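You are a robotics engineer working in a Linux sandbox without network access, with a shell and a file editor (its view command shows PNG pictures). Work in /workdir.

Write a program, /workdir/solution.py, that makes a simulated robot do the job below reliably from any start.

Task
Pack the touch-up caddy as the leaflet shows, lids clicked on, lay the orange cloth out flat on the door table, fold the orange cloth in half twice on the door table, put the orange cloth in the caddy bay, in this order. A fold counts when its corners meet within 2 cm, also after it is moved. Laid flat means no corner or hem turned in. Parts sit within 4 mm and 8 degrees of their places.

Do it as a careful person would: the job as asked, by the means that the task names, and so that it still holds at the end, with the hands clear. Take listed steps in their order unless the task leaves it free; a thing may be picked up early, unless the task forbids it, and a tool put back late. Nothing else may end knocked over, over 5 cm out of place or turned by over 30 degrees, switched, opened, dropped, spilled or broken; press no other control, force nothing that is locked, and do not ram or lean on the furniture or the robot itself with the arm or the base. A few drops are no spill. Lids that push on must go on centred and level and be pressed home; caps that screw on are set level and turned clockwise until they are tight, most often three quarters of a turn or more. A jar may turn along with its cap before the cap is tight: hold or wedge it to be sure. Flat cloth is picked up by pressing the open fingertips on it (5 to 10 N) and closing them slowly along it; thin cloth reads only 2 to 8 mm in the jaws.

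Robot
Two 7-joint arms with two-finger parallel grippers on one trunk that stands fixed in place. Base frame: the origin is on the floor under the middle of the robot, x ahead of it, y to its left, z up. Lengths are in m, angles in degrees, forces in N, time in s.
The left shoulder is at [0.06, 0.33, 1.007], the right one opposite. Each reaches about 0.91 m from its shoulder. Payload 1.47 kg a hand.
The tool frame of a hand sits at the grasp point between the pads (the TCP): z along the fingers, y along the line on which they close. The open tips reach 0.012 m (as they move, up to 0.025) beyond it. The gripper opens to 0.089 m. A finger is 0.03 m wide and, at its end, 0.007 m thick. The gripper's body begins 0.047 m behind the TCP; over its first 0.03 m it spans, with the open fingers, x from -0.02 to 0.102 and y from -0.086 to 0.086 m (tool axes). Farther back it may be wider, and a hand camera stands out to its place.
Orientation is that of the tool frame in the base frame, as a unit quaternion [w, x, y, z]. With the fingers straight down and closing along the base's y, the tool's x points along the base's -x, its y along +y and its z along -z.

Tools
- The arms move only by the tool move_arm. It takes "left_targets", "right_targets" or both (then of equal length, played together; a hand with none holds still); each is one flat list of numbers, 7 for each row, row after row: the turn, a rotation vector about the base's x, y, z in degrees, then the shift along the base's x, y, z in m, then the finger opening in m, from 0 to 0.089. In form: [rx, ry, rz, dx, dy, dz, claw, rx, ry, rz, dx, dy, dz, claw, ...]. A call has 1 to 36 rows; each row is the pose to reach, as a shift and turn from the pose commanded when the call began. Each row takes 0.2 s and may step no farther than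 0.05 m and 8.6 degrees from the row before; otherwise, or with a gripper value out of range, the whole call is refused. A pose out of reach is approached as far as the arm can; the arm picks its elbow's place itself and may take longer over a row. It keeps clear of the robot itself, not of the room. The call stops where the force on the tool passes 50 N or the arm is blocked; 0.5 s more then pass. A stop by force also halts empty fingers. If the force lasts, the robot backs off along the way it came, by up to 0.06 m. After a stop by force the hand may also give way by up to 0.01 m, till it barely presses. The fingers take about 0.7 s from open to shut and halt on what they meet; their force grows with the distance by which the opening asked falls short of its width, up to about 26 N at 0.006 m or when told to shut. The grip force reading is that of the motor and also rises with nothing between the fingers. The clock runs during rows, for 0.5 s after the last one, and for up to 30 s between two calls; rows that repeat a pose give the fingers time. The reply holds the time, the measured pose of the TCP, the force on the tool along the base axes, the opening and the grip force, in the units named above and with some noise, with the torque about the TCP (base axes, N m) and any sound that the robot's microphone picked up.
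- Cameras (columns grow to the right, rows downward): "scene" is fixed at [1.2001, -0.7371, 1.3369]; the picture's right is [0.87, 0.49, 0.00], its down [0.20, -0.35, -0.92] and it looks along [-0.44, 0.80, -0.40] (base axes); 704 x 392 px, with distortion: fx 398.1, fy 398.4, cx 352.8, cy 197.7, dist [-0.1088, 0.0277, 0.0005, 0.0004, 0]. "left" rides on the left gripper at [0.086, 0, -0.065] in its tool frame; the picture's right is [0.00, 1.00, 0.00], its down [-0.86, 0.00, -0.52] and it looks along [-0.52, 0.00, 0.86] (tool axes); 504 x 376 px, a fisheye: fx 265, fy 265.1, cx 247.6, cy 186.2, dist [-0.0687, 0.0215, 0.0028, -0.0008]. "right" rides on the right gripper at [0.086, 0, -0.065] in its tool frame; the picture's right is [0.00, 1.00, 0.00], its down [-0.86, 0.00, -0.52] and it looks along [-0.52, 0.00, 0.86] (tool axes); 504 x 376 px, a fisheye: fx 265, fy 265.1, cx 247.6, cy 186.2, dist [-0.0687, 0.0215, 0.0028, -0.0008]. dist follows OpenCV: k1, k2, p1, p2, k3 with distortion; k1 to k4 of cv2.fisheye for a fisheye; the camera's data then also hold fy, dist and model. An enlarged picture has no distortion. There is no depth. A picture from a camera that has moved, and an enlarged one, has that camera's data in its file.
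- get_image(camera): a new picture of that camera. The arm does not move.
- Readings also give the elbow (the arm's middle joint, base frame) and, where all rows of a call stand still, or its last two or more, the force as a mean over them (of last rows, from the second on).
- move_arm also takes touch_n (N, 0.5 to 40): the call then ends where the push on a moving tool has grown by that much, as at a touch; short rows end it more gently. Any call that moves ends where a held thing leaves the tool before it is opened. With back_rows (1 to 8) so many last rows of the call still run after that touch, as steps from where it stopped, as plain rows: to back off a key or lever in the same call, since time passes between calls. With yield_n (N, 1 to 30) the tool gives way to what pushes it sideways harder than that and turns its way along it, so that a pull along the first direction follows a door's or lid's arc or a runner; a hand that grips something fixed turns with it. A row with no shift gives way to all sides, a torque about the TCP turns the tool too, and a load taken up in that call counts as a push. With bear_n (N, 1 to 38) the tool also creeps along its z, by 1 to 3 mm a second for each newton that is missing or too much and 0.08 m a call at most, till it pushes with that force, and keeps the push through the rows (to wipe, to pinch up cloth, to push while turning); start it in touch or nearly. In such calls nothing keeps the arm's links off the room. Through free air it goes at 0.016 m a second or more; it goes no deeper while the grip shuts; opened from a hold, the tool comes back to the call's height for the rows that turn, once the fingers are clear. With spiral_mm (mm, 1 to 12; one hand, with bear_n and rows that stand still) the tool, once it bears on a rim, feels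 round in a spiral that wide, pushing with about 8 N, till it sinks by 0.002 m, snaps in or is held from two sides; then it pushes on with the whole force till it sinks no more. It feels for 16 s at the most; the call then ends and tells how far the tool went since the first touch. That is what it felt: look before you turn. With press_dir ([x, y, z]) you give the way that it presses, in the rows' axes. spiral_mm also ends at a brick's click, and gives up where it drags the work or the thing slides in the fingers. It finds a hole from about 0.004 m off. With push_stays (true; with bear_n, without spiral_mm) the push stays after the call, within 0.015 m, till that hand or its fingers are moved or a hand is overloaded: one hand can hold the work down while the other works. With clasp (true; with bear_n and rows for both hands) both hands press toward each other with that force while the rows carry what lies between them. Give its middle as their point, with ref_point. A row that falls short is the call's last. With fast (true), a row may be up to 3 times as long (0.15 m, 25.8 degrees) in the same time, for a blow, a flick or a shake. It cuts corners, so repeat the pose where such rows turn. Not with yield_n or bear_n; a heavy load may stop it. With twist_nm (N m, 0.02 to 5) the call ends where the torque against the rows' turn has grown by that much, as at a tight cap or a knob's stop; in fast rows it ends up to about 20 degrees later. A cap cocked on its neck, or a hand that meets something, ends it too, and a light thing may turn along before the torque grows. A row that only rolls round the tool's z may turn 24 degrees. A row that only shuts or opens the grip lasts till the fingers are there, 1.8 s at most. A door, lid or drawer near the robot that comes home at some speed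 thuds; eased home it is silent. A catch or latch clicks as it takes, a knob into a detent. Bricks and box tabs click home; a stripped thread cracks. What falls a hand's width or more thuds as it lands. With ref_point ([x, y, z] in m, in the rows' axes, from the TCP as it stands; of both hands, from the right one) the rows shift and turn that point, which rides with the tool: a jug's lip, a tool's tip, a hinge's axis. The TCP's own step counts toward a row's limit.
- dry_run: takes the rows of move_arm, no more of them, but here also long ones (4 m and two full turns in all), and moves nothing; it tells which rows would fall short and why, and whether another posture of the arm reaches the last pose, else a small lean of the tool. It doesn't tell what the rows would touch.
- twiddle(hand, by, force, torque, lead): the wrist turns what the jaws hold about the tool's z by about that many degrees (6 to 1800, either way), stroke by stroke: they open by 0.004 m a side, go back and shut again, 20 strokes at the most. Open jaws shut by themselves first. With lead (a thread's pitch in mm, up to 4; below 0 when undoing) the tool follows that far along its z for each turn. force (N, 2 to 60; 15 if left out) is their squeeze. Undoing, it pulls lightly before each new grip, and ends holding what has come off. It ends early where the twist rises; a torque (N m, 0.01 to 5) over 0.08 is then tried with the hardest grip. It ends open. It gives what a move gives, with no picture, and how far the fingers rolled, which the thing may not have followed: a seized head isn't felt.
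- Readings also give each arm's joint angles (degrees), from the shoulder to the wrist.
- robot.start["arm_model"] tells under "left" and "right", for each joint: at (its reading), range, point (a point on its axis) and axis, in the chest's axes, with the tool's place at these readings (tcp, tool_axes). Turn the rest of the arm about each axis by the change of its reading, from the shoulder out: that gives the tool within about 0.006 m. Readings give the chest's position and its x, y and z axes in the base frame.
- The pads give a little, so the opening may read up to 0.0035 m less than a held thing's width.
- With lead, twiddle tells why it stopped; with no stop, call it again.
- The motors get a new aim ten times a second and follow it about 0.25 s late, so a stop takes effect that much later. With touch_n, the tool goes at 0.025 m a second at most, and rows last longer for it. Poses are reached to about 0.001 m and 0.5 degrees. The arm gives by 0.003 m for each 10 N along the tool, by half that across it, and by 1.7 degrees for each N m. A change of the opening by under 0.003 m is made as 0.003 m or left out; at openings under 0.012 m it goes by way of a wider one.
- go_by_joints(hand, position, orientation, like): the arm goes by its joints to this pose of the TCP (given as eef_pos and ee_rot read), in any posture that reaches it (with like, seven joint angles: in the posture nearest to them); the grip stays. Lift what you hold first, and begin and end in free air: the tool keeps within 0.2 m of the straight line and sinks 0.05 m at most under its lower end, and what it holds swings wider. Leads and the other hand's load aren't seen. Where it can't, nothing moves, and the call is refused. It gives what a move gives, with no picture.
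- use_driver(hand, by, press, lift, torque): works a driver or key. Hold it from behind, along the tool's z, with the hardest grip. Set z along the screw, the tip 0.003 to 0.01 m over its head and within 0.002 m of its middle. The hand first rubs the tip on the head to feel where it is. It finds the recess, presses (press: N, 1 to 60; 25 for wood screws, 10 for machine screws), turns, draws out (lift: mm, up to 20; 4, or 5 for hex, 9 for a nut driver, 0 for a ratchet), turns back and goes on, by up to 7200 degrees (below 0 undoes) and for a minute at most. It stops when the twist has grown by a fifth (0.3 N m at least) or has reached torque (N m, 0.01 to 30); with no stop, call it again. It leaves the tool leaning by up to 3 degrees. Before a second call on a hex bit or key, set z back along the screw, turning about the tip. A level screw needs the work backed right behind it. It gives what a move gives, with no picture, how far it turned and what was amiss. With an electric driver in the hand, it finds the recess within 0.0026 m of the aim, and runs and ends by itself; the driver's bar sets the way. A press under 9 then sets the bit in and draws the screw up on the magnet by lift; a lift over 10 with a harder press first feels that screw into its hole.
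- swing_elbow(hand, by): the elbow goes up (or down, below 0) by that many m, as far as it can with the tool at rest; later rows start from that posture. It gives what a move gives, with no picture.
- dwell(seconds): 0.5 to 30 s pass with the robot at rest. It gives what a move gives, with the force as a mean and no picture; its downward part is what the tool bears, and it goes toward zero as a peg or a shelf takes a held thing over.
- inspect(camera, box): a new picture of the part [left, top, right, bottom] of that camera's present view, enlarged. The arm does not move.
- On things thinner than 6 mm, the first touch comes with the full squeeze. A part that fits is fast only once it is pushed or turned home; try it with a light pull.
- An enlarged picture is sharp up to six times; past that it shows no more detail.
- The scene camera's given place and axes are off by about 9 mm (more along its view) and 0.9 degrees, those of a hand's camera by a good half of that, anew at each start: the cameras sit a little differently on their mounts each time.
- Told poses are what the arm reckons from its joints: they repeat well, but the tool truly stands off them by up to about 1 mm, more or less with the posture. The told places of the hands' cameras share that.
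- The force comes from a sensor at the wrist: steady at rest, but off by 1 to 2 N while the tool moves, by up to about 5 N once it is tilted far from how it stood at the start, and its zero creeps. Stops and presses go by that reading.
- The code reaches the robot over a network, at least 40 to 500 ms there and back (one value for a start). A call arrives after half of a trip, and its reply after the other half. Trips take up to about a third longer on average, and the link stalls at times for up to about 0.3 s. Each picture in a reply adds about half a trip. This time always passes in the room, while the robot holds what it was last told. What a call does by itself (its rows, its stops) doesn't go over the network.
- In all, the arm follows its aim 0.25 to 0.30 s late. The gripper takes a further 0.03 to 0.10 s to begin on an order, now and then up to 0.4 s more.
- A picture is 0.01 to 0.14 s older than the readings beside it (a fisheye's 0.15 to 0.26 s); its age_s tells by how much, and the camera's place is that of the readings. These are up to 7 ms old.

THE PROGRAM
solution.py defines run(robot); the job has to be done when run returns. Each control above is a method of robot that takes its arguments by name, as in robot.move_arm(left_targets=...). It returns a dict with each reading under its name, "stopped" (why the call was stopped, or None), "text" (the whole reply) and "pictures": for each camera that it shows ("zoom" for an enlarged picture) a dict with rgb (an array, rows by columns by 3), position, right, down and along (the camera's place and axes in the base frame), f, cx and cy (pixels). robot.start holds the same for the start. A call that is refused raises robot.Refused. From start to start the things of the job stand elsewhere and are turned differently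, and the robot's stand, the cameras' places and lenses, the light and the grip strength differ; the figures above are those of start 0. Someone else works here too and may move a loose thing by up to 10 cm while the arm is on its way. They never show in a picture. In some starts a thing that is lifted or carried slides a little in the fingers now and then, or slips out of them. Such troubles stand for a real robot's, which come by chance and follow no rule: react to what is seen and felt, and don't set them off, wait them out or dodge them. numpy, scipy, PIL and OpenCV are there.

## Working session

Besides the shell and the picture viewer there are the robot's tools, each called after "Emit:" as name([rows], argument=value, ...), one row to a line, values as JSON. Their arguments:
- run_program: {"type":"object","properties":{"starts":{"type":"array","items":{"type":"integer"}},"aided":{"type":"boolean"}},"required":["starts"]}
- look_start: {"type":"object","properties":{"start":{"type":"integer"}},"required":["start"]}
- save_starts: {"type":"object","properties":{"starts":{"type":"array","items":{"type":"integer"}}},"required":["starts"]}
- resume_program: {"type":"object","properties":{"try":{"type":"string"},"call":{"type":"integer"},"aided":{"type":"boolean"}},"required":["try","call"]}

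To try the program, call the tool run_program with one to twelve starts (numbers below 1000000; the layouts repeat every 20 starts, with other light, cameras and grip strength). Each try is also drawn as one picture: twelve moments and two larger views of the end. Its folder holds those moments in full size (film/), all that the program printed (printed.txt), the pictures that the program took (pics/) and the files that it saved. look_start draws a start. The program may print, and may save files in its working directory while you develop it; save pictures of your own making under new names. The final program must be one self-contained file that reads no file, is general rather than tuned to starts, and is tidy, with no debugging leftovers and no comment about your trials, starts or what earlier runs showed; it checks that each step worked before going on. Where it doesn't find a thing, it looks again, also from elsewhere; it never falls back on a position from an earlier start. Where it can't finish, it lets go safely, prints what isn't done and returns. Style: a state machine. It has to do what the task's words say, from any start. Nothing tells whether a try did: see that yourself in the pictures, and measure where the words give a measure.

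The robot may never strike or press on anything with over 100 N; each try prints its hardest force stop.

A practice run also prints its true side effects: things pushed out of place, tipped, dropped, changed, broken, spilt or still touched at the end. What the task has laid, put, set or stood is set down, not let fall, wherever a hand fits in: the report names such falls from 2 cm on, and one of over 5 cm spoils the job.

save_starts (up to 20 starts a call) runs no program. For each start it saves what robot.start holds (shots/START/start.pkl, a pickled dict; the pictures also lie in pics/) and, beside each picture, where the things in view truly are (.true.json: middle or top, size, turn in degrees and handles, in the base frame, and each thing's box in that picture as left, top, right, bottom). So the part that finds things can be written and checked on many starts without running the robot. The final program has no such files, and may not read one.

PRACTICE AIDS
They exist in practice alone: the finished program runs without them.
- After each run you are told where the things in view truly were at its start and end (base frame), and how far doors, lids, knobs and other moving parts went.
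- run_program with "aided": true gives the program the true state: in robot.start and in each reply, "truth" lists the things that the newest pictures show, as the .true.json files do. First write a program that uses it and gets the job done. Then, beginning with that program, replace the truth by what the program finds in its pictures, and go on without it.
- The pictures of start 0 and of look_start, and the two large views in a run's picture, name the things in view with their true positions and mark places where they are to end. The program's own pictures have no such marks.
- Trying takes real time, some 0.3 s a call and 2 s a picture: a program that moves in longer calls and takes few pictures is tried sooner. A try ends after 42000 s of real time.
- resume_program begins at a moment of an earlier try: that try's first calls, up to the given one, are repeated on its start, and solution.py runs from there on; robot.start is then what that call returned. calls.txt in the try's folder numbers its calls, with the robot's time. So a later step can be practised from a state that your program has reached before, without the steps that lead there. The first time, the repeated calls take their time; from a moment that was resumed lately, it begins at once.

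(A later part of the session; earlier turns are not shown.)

```bash
cd /workdir; cat dev/pack.py dev/job_pack.py
```

```text
# ---------------------------------------------------------------- the parts

# The least and the greatest tints of each shade, against those of the bare wood.
SHADES = {'white': ((-0.22, -0.3, 0.15), (-0.14, -0.21, 0.9)), 'sage': ((-0.46, 0.0, -0.3), (-0.33, 0.08, 0.25)),
          'walnut': ((0.15, -0.03, -0.9), (0.28, 0.18, -0.35)), 'black': ((-0.22, -0.32, -1.8), (-0.11, -0.19, -0.35))}
PAINTS = 'white', 'sage', 'walnut'


@dataclass(frozen=True)
class Kind:
    name: str
    length: float
    width: float
    height: float
    grip: float      # height of the fingertips over the part's foot
    mouth: float     # z of the foot as it enters its seat
    entered: float   # z of the foot when it is surely in
    home: float      # z of the foot when it is home

    @property
    def round(self):
        return self.length == self.width

    def rims(self):
        return circle(0, self.width / 2, 36) if self.round else rectangle(np.zeros(2), [self.width / 2, self.length / 2])

    def depth(self, xy):
        """How far points of the part's own frame lie inside its outline."""
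        if self.round:
            return self.width / 2 - np.linalg.norm(xy, axis=-1)
        return (np.array([self.width, self.length]) / 2 - abs(xy)).min(-1)


STICK = Kind('stick', 0.048, 0.014, 0.014, 0.0045, RACK_TOP, 0.902, 0.898)
JAR = Kind('jar', 0.035, 0.035, 0.043, 0.0215, RACK_TOP, 0.896, BAY_FLOOR)
LID = Kind('lid', 0.037, 0.037, 0.012, 0.002, 0.928, 0.925, 0.920)
MARKER = Kind('marker', 0.015, 0.015, 0.072, 0.053, RACK_TOP, 0.896, BAY_FLOOR)
JAR_NECK = circle(0, 0.0163, 36)


@dataclass(eq=False)
class Part:
    kind: Kind
    colour: str
    pose: np.ndarray
    foot: float

    @property
    def top(self):
        return self.foot + self.kind.height

    def cloud(self):
        rim = self.kind.rims()[:, :2]
        if not self.kind.round:
            rim = np.vstack([rim, np.array([(a, b) for a in (-0.5, 0.5) for b in (-0.5, 0.5)]) * [self.kind.width, self.kind.length]])
        return np.vstack([at(placed(self.pose, rim), z) for z in np.arange(self.top, self.foot, -0.005)])


def own(pose, xy):
    return turned(np.asarray(xy)[..., :2] - pose[:2], -pose[2])


def ground(rack, xy):
    """Height of what a loose part stands on."""
    x, y = own(rack, xy)
    if abs(y) > 0.116 or not -0.23 < x < 0.06:
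        return TABLE
    return BAY_FLOOR if x < -0.025 else RACK_TOP


def wood_tint(view, rack):
    spots = np.array([[(x, y) for x in np.linspace(-0.22, 0.05, 40)] for y in np.linspace(-0.14, 0.14, 40)])
    colours = view.colours(at(placed(rack, spots), BAY_FLOOR)).reshape(-1, 3)
    return np.median(tints(colours[colours[:, 0] > 30]), 0)


def likeness(rgb, wood, colour):
    """From 0 to 1: how well pixels match a shade."""
    tint = tints(rgb) - wood
    miss = (tint - np.clip(tint, *SHADES[colour])) / (0.07, 0.1, 0.25)
    return 1 / (1 + (miss ** 2).sum(-1) ** 2).astype(np.float32)


def spot_part(view, wood, kind, colour, centre, half, z, known=()):
    """Pose of the best match for the top of such a part, at height z within the patch and not on a known part, or None."""
    plan = Map(view, centre, np.add(half, 0.032), z, 0.002)
    like = likeness(plan.rgb, wood, colour)
    if kind is JAR:
        white = likeness(plan.rgb, wood, 'white')
        like = (like >= np.max([likeness(plan.rgb, wood, paint) for paint in PAINTS], 0)).astype(np.float32)
    free = (abs(plan.grid - centre[:2]) < half).all(-1)
    pixels = view.pixels(at(plan.grid, z))
    for part in known:
        free &= part.kind.depth(own(part.pose, view.points(pixels, part.top))) < -0.003
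    offsets = -plan.cell * np.moveaxis(np.indices((33, 33)) - 16, 0, -1)

    def mean(image, area):
        return cv2.filter2D(image, -1, area.astype(np.float32) / area.sum())

    best = 0.52, None
    for yaw in [0] if kind.round else range(-90, 90, 6):
        depth = kind.depth(turned(offsets, -yaw))
        around = abs(depth + 0.004) < 0.002
        if kind is JAR:
            score = np.minimum(mean(like, depth > 0.01), mean(white, abs(depth - 0.0027) < 0.001)) - 0.7 * mean(white, around)
        else:
            score = mean(like, depth > 0.001) - mean(like, around)
        score = np.where(free, score, 0)
        if score.max() > best[0]:
            best = score.max(), np.array([*plan.grid.reshape(-1, 2)[score.argmax()], yaw])
    spot_part.score = best[0]
    return best[1]


def measure_part(view, mount, part):
    """Exact pose of a part from a view straight above it."""
    return fit_rims([view.picture], mount, JAR_NECK if part.kind is JAR else part.kind.rims(), part.pose, part.top, (0.003, 0.0015))[0]


def read_strips(view, wood, rack):
    """The paint that the colour strip of each column asks for."""
    spots = np.array([[(STRIP_X, y + d) for d in np.linspace(-0.015, 0.015, 9)] for y in COLUMNS])
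    colours = view.colours(at(placed(rack, spots), RACK_TOP))
    return max(permutations(PAINTS), key=lambda paints: sum(likeness(c, wood, paint).mean() for c, paint in zip(colours, paints)))


# ---------------------------------------------------------------- how to take a part

@dataclass
class Transfer:
    part: Part
    turn: float       # of the tool against the part
    tilt: float
    shift: float      # of the fingers along the tool's x
    span: float       # of the part between the fingers
    take_yaw: float = 0.0   # of the tool
    leave_yaw: float = 0.0
    room: float = -1.0
    merit: float = -np.inf

    @property
    def opening(self):
        return self.span + (0.014 if self.part.kind.round else 0.007)

    def hand(self, xy, foot, yaw):
        R = tool(yaw, self.tilt)
        tips = at(xy[:2] + self.shift * along(yaw), foot + self.part.kind.grip + HALF_FINGER * R[2, 0])
        return tips - tip_length(self.span) * R[:, 2], R


def caddy_cloud(rack):
    walls = [BAY_MIDDLE + (BAY_HALF + grown) * np.array(side) for grown in (0, 0.006)
             for s in np.linspace(-1, 1, 60) for side in ((s, -1), (s, 1), (-1, s), (1, s))]
    walls += [(x, y) for x in np.arange(-0.025, 0.061, 0.003) for y in (-0.116, 0.116)]
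    walls += [(0.06, y) for y in np.arange(-0.116, 0.116, 0.003)]
    return np.vstack([at(placed(rack, walls), z) for z in (RACK_TOP, RACK_TOP - 0.008)])


def clearance(p, R, opening, cloud):
    """Least distance from the hand to the points; below zero where it would hit them."""
    x, y, z = ((cloud - p) @ R).T
    behind = tip_length(opening) - z
    fingers = np.max([abs(x) - 0.015, abs(y) - opening / 2 - 0.0075 - 0.5 * np.clip(behind, 0, 0.055), -behind], 0)
    body = np.max([abs(x - 0.04) - 0.065, abs(y) - 0.086, z + 0.047], 0)
    wrist = np.max([abs(x) - 0.05, abs(y) - 0.086, z + 0.075], 0)
    return min(fingers.min(), body.min(), wrist.min())


def near(cloud, xy, radius):
    return np.vstack([cloud[np.linalg.norm(cloud[:, :2] - xy[:2], axis=1) < radius], np.zeros(3)])


def plan_transfer(arm, part, goal, cloud):
    """The grasp that has room around the fingers and lets the arm reach both the part and its goal (x, y, yaw)."""
    kind, cloud = part.kind, near(cloud, part.pose, 0.16)
    best = Transfer(part, 0, 0, 0, 0)

    def yaws(way, pose, foot):
        options = np.arange(-75.0, 106, 15) if kind.round else [wrap(pose[2] + way.turn, 180) + k for k in (0, 180)]
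        return [yaw for yaw in options if -75 <= yaw <= 115 and arm.reaches(*way.hand(pose, foot, yaw))]

    for turn, span in [(0, kind.length)] if kind.round else [(0, kind.length), (90, kind.width)]:
        for tilt, shift in product(range(0, 40, 3), [0.0] if kind.round else np.arange(-0.012, 0.0181, 0.003)):
            way = Transfer(part, turn, tilt, shift, span)
            cost = 0.06 * abs(shift - (0 if kind.round else 0.0003 * tilt)) + 3e-5 * tilt
            enough = 0.006 if kind.round else 0.002
            leave_yaws = yaws(way, goal, kind.home) if enough - cost > best.merit else []
            for yaw in yaws(way, part.pose, part.foot) if leave_yaws else []:
                room = clearance(*way.hand(part.pose, part.foot, yaw), way.opening, cloud)
                merit = min(room, enough) - cost - 5e-6 * abs(yaw - 10)
                if merit > best.merit:
                    best = Transfer(part, turn, tilt, shift, span, yaw, min(leave_yaws, key=lambda y: abs(y - 10)), room, merit)
    return best


def plan_nudge(arm, part, goal, cloud):
    """How to slide a hemmed-in part under the shut fingertips to where it can be taken: (hand pose, shift), or None."""
    cloud = near(cloud, part.pose, 0.19)
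    presses = []
    for yaw, offset in product(range(-45, 91, 15), product((-0.005, 0, 0.005), repeat=2)):
        lean = arm.lean(part.pose[:2] + 0.02 * along(yaw), part.top - TABLE, yaw)
        if lean < 36:
            spot = part.pose[:2] + offset + min(0.0015 * lean, HALF_FINGER - 0.002) * along(yaw)
            pose = arm.tip_pose(spot, part.top - TABLE, yaw, lean, 0)
            presses.append((min(clearance(*pose, 0, cloud), 0.002) - 0.1 * np.linalg.norm(offset) - 3e-5 * lean, pose))
    pose = max(presses, key=lambda press: press[0])[1] if presses else None
    low = cloud[cloud[:, 2] > part.foot]
    for distance in (0.015, 0.03) if presses else ():
        choices = []
        for shift in distance * along(np.arange(0, 360, 30)):
            depths = [part.kind.depth(own(part.pose, low[:, :2] - s * shift)).max(initial=-1) for s in (0, 0.5, 1)]
            if max(depths[1:]) < min(depths[0], -0.004) + 0.001 and arm.reaches(pose[0] + at(shift, 0), pose[1]):
                way = plan_transfer(arm, Part(part.kind, part.colour, part.pose + at(shift, 0), part.foot), goal, cloud)
                choices.append((way.merit - 0.1 * depths[2], way.room, shift))
        if choices and max(choices, key=lambda choice: choice[0])[1] > 0.002:
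            return pose, at(max(choices, key=lambda choice: choice[0])[2], 0)
    return None


# ---------------------------------------------------------------- the job, as states that each return the next one

@dataclass(eq=False)
class Seat:
    kind: Kind
    colour: str
    spot: np.ndarray   # in the rack's frame
    tries: int = 0
    filled: bool = False


class Packing:
    """The states that find the caddy and pack it."""

    PECKS = np.vstack([np.zeros((1, 2)), 0.0008 * along([90, 270, 0, 180]), 0.0014 * along([45, 225, 135, 315])])

    def __init__(self, rig, eye):
        self.rig, self.eye, self.arm = rig, eye, rig.left
        self.rack = self.wood = self.seat = self.way = self.held = None
        self.seats, self.loose = [], []
        self.vain_looks = 0

    def goal(self, seat):
        return np.array([*placed(self.rack, seat.spot), self.rack[2]])

    def seated(self):
        return [Part(s.kind, s.colour, self.goal(s), s.kind.home) for s in self.seats if s.filled]

    def obstacles(self, but=None):
        return np.vstack([caddy_cloud(self.rack)] + [part.cloud() for part in self.seated() + self.loose if part is not but])

    def look_down(self, xy, half, z, yaw=10.0):
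        """A close view from straight above a spot."""
        self.rig.go(self.arm, (at(self.arm.p, max(self.arm.p[2], 1.0)), None), (*self.eye.pose(at(xy, 1.11), yaw, 28), 0.07), still=1)
        return self.eye.look(xy, half, z)

    def refit_rack(self, view, reaches):
        rack, _, agreeing = fit_rims([view.picture], self.eye.mount, RACK_RIMS, self.rack, RACK_TOP, reaches)
        print('   rack', (rack - self.rack) * [1e3, 1e3, 1], round(agreeing, 2))
        if agreeing > 0.4:
            self.rack = rack
        return agreeing > 0.4

    def find_caddy(self):
        for y in (0.6, 0.35, 0.75, 0.1):
            self.rig.go(self.arm, self.eye.pose([0.55, y, 1.33], 0, 28), still=1)
            view = self.eye.look((0.62, y), (0.2, 0.3))
            self.rack = spot_rack(view, (0.62, y), (0.22, 0.35))
            if self.rack is not None and self.calibrate(view):
                return self.survey_parts
        raise Trouble('the caddy was not found')

    def calibrate(self, far_view):
        """Finds the camera's mount and the rack's pose from views at several turns, and lists the seats."""
        pictures = [far_view.picture]
        for y, yaw in ((0.06, 0), (0.0, 75), (0.0, -40), (-0.06, 0)):
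            self.rig.go(self.arm, self.eye.pose(at(placed(self.rack, (0.02, y)), 1.11), self.rack[2] + yaw, 25), still=2)
            pictures.append(self.eye.look(placed(self.rack, (0.018, 0)), (0.05, 0.12), RACK_TOP).picture)
        rack, mount, agreeing = fit_rims(pictures, np.zeros(6), RACK_RIMS, self.rack, RACK_TOP, (0.008, 0.005, 0.003, 0.0015, 0.001), True)
        print('rack', rack, mount, agreeing)
        if agreeing < 0.7:
            return False
        self.rack, self.eye.mount = rack, mount
        view = View(far_view.picture, mount)
        self.wood = wood_tint(view, rack)
        columns = list(zip(read_strips(view, self.wood, rack), COLUMNS))
        self.seats = ([Seat(STICK, paint, np.array([SLOT_X, y])) for paint, y in columns] + [Seat(JAR, paint, np.array([0, y])) for paint, y in columns]
                      + [Seat(LID, 'black', np.array([0, y])) for y in COLUMNS] + [Seat(MARKER, 'walnut', np.array([0, MARKER_Y]))])
        return True

    def survey_parts(self):
        """Lists the loose parts in and around the caddy; each look that misses a part is made from another side."""
        side = (0.0, 0.12, -0.12)[self.vain_looks % 3]
        middle = placed(self.rack, (-0.09, side))
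        self.rig.go(self.arm, (at(self.arm.p, max(self.arm.p[2], 1.02)), None), (*self.eye.pose(at(middle - (0.02, 0), 1.29), 0, 25), WIDE), still=1)
        view = self.eye.look(middle, 0.2)
        rough = spot_rack(view, middle, 0.25) if not self.refit_rack(view, (0.003, 0.0015)) else None
        if rough is not None:
            self.rack = rough
            self.refit_rack(view, (0.004, 0.002))
        marks = [Part(STICK, '', at(placed(self.rack, (STRIP_X, y)), self.rack[2]), RACK_TOP - STICK.height) for y in COLUMNS]
        marks += [Part(MARKER, '', at(placed(self.rack, (0, MARKER_Y)), 0), RACK_TOP - MARKER.height)] + self.seated()
        self.loose = []
        for seat in sorted((s for s in self.seats if not s.filled), key=lambda s: -s.kind.width):
            z = BAY_FLOOR + seat.kind.height
            pose = spot_part(view, self.wood, seat.kind, seat.colour, middle, 0.2, z, marks + self.loose)
            if pose is not None:
                foot = ground(self.rack, pose)
                pose[:2] = view.points(view.pixels(at(pose, z)), foot + seat.kind.height)
                self.loose.append(Part(seat.kind, seat.colour, pose, foot))
        print('loose', [(p.kind.name, p.colour, np.round(p.pose, 3).tolist()) for p in self.loose])
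        self.seat = None
        return self.check_rack

    def check_rack(self):
        """Measures the rack from close by, and sees whether the part just let go sits in its seat."""
        seat = self.seat
        view = self.look_down(self.goal(seat) if seat else placed(self.rack, (0.02, 0)), (0.07, 0.19), RACK_TOP)
        steady = self.refit_rack(view, (0.002, 0.001))
        if seat:
            top = seat.kind.home + seat.kind.height
            view = self.eye.look(self.goal(seat), 0.045, top)
            pose = spot_part(view, self.wood, seat.kind, seat.colour, self.goal(seat), 0.006, top)
            if pose is not None:
                pose = measure_part(view, self.eye.mount, Part(seat.kind, seat.colour, pose, seat.kind.home))
                print('   seated', (own(self.rack, pose) - seat.spot) * 1e3, wrap(pose[2] - self.rack[2], 180))
                straight = seat.kind.round or abs(wrap(pose[2] - self.rack[2], 180)) < 4
                seat.filled = straight and np.linalg.norm(own(self.rack, pose) - seat.spot) < 0.002
            if not (seat.filled and steady):
                return self.survey_parts
            if seat.kind is JAR:
                lid = next(s for s in self.seats if s.kind is LID and abs(s.spot[1] - seat.spot[1]) < 0.01)
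                lid.spot = own(self.rack, pose)
        return self.choose_part

    def choose_part(self):
        """Of the leaflet's present step, takes the part that is easiest to get at."""
        waiting = [s for s in self.seats if not s.filled and s.tries < 6]
        if not waiting:
            return None
        step = [s for s in waiting if s.kind is waiting[0].kind]
        choices = [(plan_transfer(self.arm, part, self.goal(seat), self.obstacles(part)), seat)
                   for seat in step for part in self.loose if part.kind is seat.kind and part.colour == seat.colour]
        if not choices:
            self.vain_looks += 1
            step[0].tries += 2
            return self.survey_parts
        self.way, self.seat = max(choices, key=lambda choice: choice[0].merit)
        self.seat.tries += 1
        return self.take_part

    def take_part(self):
        rig, arm, part = self.rig, self.arm, self.way.part
        print('==', part.kind.name, part.colour, rig.reply['time_s'])
        view = self.look_down(part.pose, 0.05, part.top, self.way.take_yaw)
        pose = spot_part(view, self.wood, part.kind, part.colour, part.pose, 0.008, part.top)
        if pose is None:
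            print('   GONE')
            return self.survey_parts
        part.pose = pose
        part.pose = measure_part(view, self.eye.mount, part)
        self.way = way = plan_transfer(arm, part, self.goal(self.seat), self.obstacles(part))
        print('   at', part.pose, 'room %.4f' % way.room, way.turn, way.tilt, round(way.shift, 3), way.take_yaw, true_near(self.eye.truth, part.pose))
        if way.room < 0.001:
            return self.nudge_part
        p, R = way.hand(part.pose, part.foot, way.take_yaw)
        over = p + (part.kind.height - part.kind.grip + 0.008) * UP
        rig.go(arm, (at(p, max(over[2], 0.995)), R, way.opening), (over, R))
        blocked = rig.go(arm, (p, R), step=0.005, touch_n=4) or arm.p[2] > p[2] + 0.002
        if not blocked:
            rig.go(arm, (None, None, way.span - 0.008))
        print('   held', blocked, arm.width, (arm.p - p) * 1e3, arm.force)
        if blocked or abs(arm.width - way.span) > 0.002:
            rig.go(arm, (None, None, way.opening), (arm.p + 0.03 * UP, None))
            return self.survey_parts
        self.held = (at(part.pose, part.foot) - arm.p) @ arm.R * (1, 0, 1), arm.R
        return self.seat_part

    def holding(self, xy, z, yaw):
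        """Hand pose that has the held part's foot there."""
        foot, taken = self.held
        R = Rot.from_euler('z', yaw - 90 - heading(taken[:, 1]), degrees=True).as_matrix() @ taken
        return at(xy, z) - R @ foot, R

    def foot(self):
        return self.arm.p + self.arm.R @ self.held[0]

    def carry(self, xy, z, yaw):
        """Takes the held part to just over a spot, no higher than the things on the way ask for. False if it was lost."""
        start, cloud = self.foot(), self.obstacles(self.way.part)
        passed = np.vstack([near(cloud, spot, 0.05) for spot in np.linspace(start[:2], xy[:2], 10)])
        high = max(passed[:, 2].max(), z, start[2]) + 0.011
        stopped = self.rig.go(self.arm, (self.arm.p + (high - start[2]) * UP, None), self.holding(xy, high, yaw), self.holding(xy, z + 0.011, yaw), step=0.035)
        if stopped: print('   CARRY', stopped, self.arm.width)
        return not stopped and abs(self.arm.width - self.way.span) < 0.002

    def seat_part(self):
        """Lowers the part into its seat; where it lands on the rim, it is lifted and tried a little aside."""
        rig, arm, kind, goal = self.rig, self.arm, self.seat.kind, self.goal(self.seat)
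        if not self.carry(goal, kind.mouth, self.way.leave_yaw):
            return self.put_back
        bottom = kind.mouth - 0.004 if kind is STICK else kind.home
        for peck in self.PECKS:
            aim = goal[:2] + turned(peck, goal[2])
            e0 = self.foot() - at(aim, kind.mouth)
            rig.go(arm, (arm.p + at(aim, kind.mouth + 0.002) - self.foot(), None), step=0.005, touch_n=3)
            e1 = self.foot() - at(aim, kind.mouth)
            rig.go(arm, (arm.p + at(aim, bottom) - self.foot(), None), step=0.004, touch_n=3)
            print('   peck', peck * 1e3, e0 * 1e3, e1 * 1e3, (self.foot() - at(aim, kind.mouth)) * 1e3, arm.width, heard(rig))
            if abs(arm.width - self.way.span) > 0.002:
                break
            if self.foot()[2] < kind.entered:
                self.loose.remove(self.way.part)
                return self.press_lid if kind is LID else self.let_go
            rig.go(arm, (arm.p + 0.002 * UP, None))
        return self.put_back

    def press_lid(self):
        rig, arm = self.rig, self.arm
        rig.go(arm, (None, None), still=3, bear_n=36, press_dir=[0, 0, -1])
        print('   press', (self.foot()[2] - LID.mouth) * 1e3, arm.force, rig.reply.get('left_mean force'), heard(rig))
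        clicked = 'click' in rig.reply['text']
        rig.go(arm, (None, None, self.way.opening), (None, None), (arm.p + 0.025 * UP, None))
        if not clicked:
            tilt, yaw = self.way.tilt, self.way.leave_yaw
            p, R = arm.tip_pose(self.goal(self.seat)[:2] + min(0.002 * tilt, HALF_FINGER) * along(yaw), LID.home + LID.height - TABLE, yaw, tilt, 0.012)
            rig.go(arm, (p + 0.015 * UP, R, 0.012), (p + 0.006 * UP, R))
            rig.go(arm, (p - 0.009 * UP, R), step=0.002, still=1)
            print('   thumb', (arm.p - p) * 1e3, arm.force, heard(rig))
            rig.go(arm, (arm.p + 0.03 * UP, None))
        return self.check_rack

    def let_go(self):
        self.rig.go(self.arm, (None, None, self.way.opening), (None, None), (self.arm.p + 0.03 * UP, None))
        return self.check_rack

    def put_back(self):
        """Sets a part that would not go in down where it came from, so that it can be taken afresh."""
        rig, arm, part = self.rig, self.arm, self.way.part
        print('   PUT BACK', arm.width)
        if arm.width > self.way.span - 0.005 and self.carry(part.pose, part.foot, self.way.take_yaw):
            rig.go(arm, (arm.p - 0.016 * UP, None), step=0.004, touch_n=3)
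        rig.go(arm, (None, None, self.way.opening), (None, None), (arm.p + 0.03 * UP, None))
        return self.survey_parts

    def nudge_part(self):
        """Slides a part that the fingers cannot get around into the open."""
        rig, arm, part = self.rig, self.arm, self.way.part
        nudge = plan_nudge(arm, part, self.goal(self.seat), self.obstacles(part))
        if nudge:
            (p, R), shift = nudge
            rig.go(arm, (at(p, 0.995), R, 0), (p + 0.012 * UP, R))
            rig.go(arm, (p - 0.003 * UP, R), step=0.004, touch_n=2)
            print('   nudge', shift, (arm.p - p) * 1e3, arm.force)
            rig.go(arm, (arm.p + shift, None), step=0.005, bear_n=2.5, press_dir=[0, 0, -1])
            print('   nudged', (arm.p - p) * 1e3, arm.force)
            rig.go(arm, (arm.p + 0.03 * UP, None))
        return self.survey_parts
```

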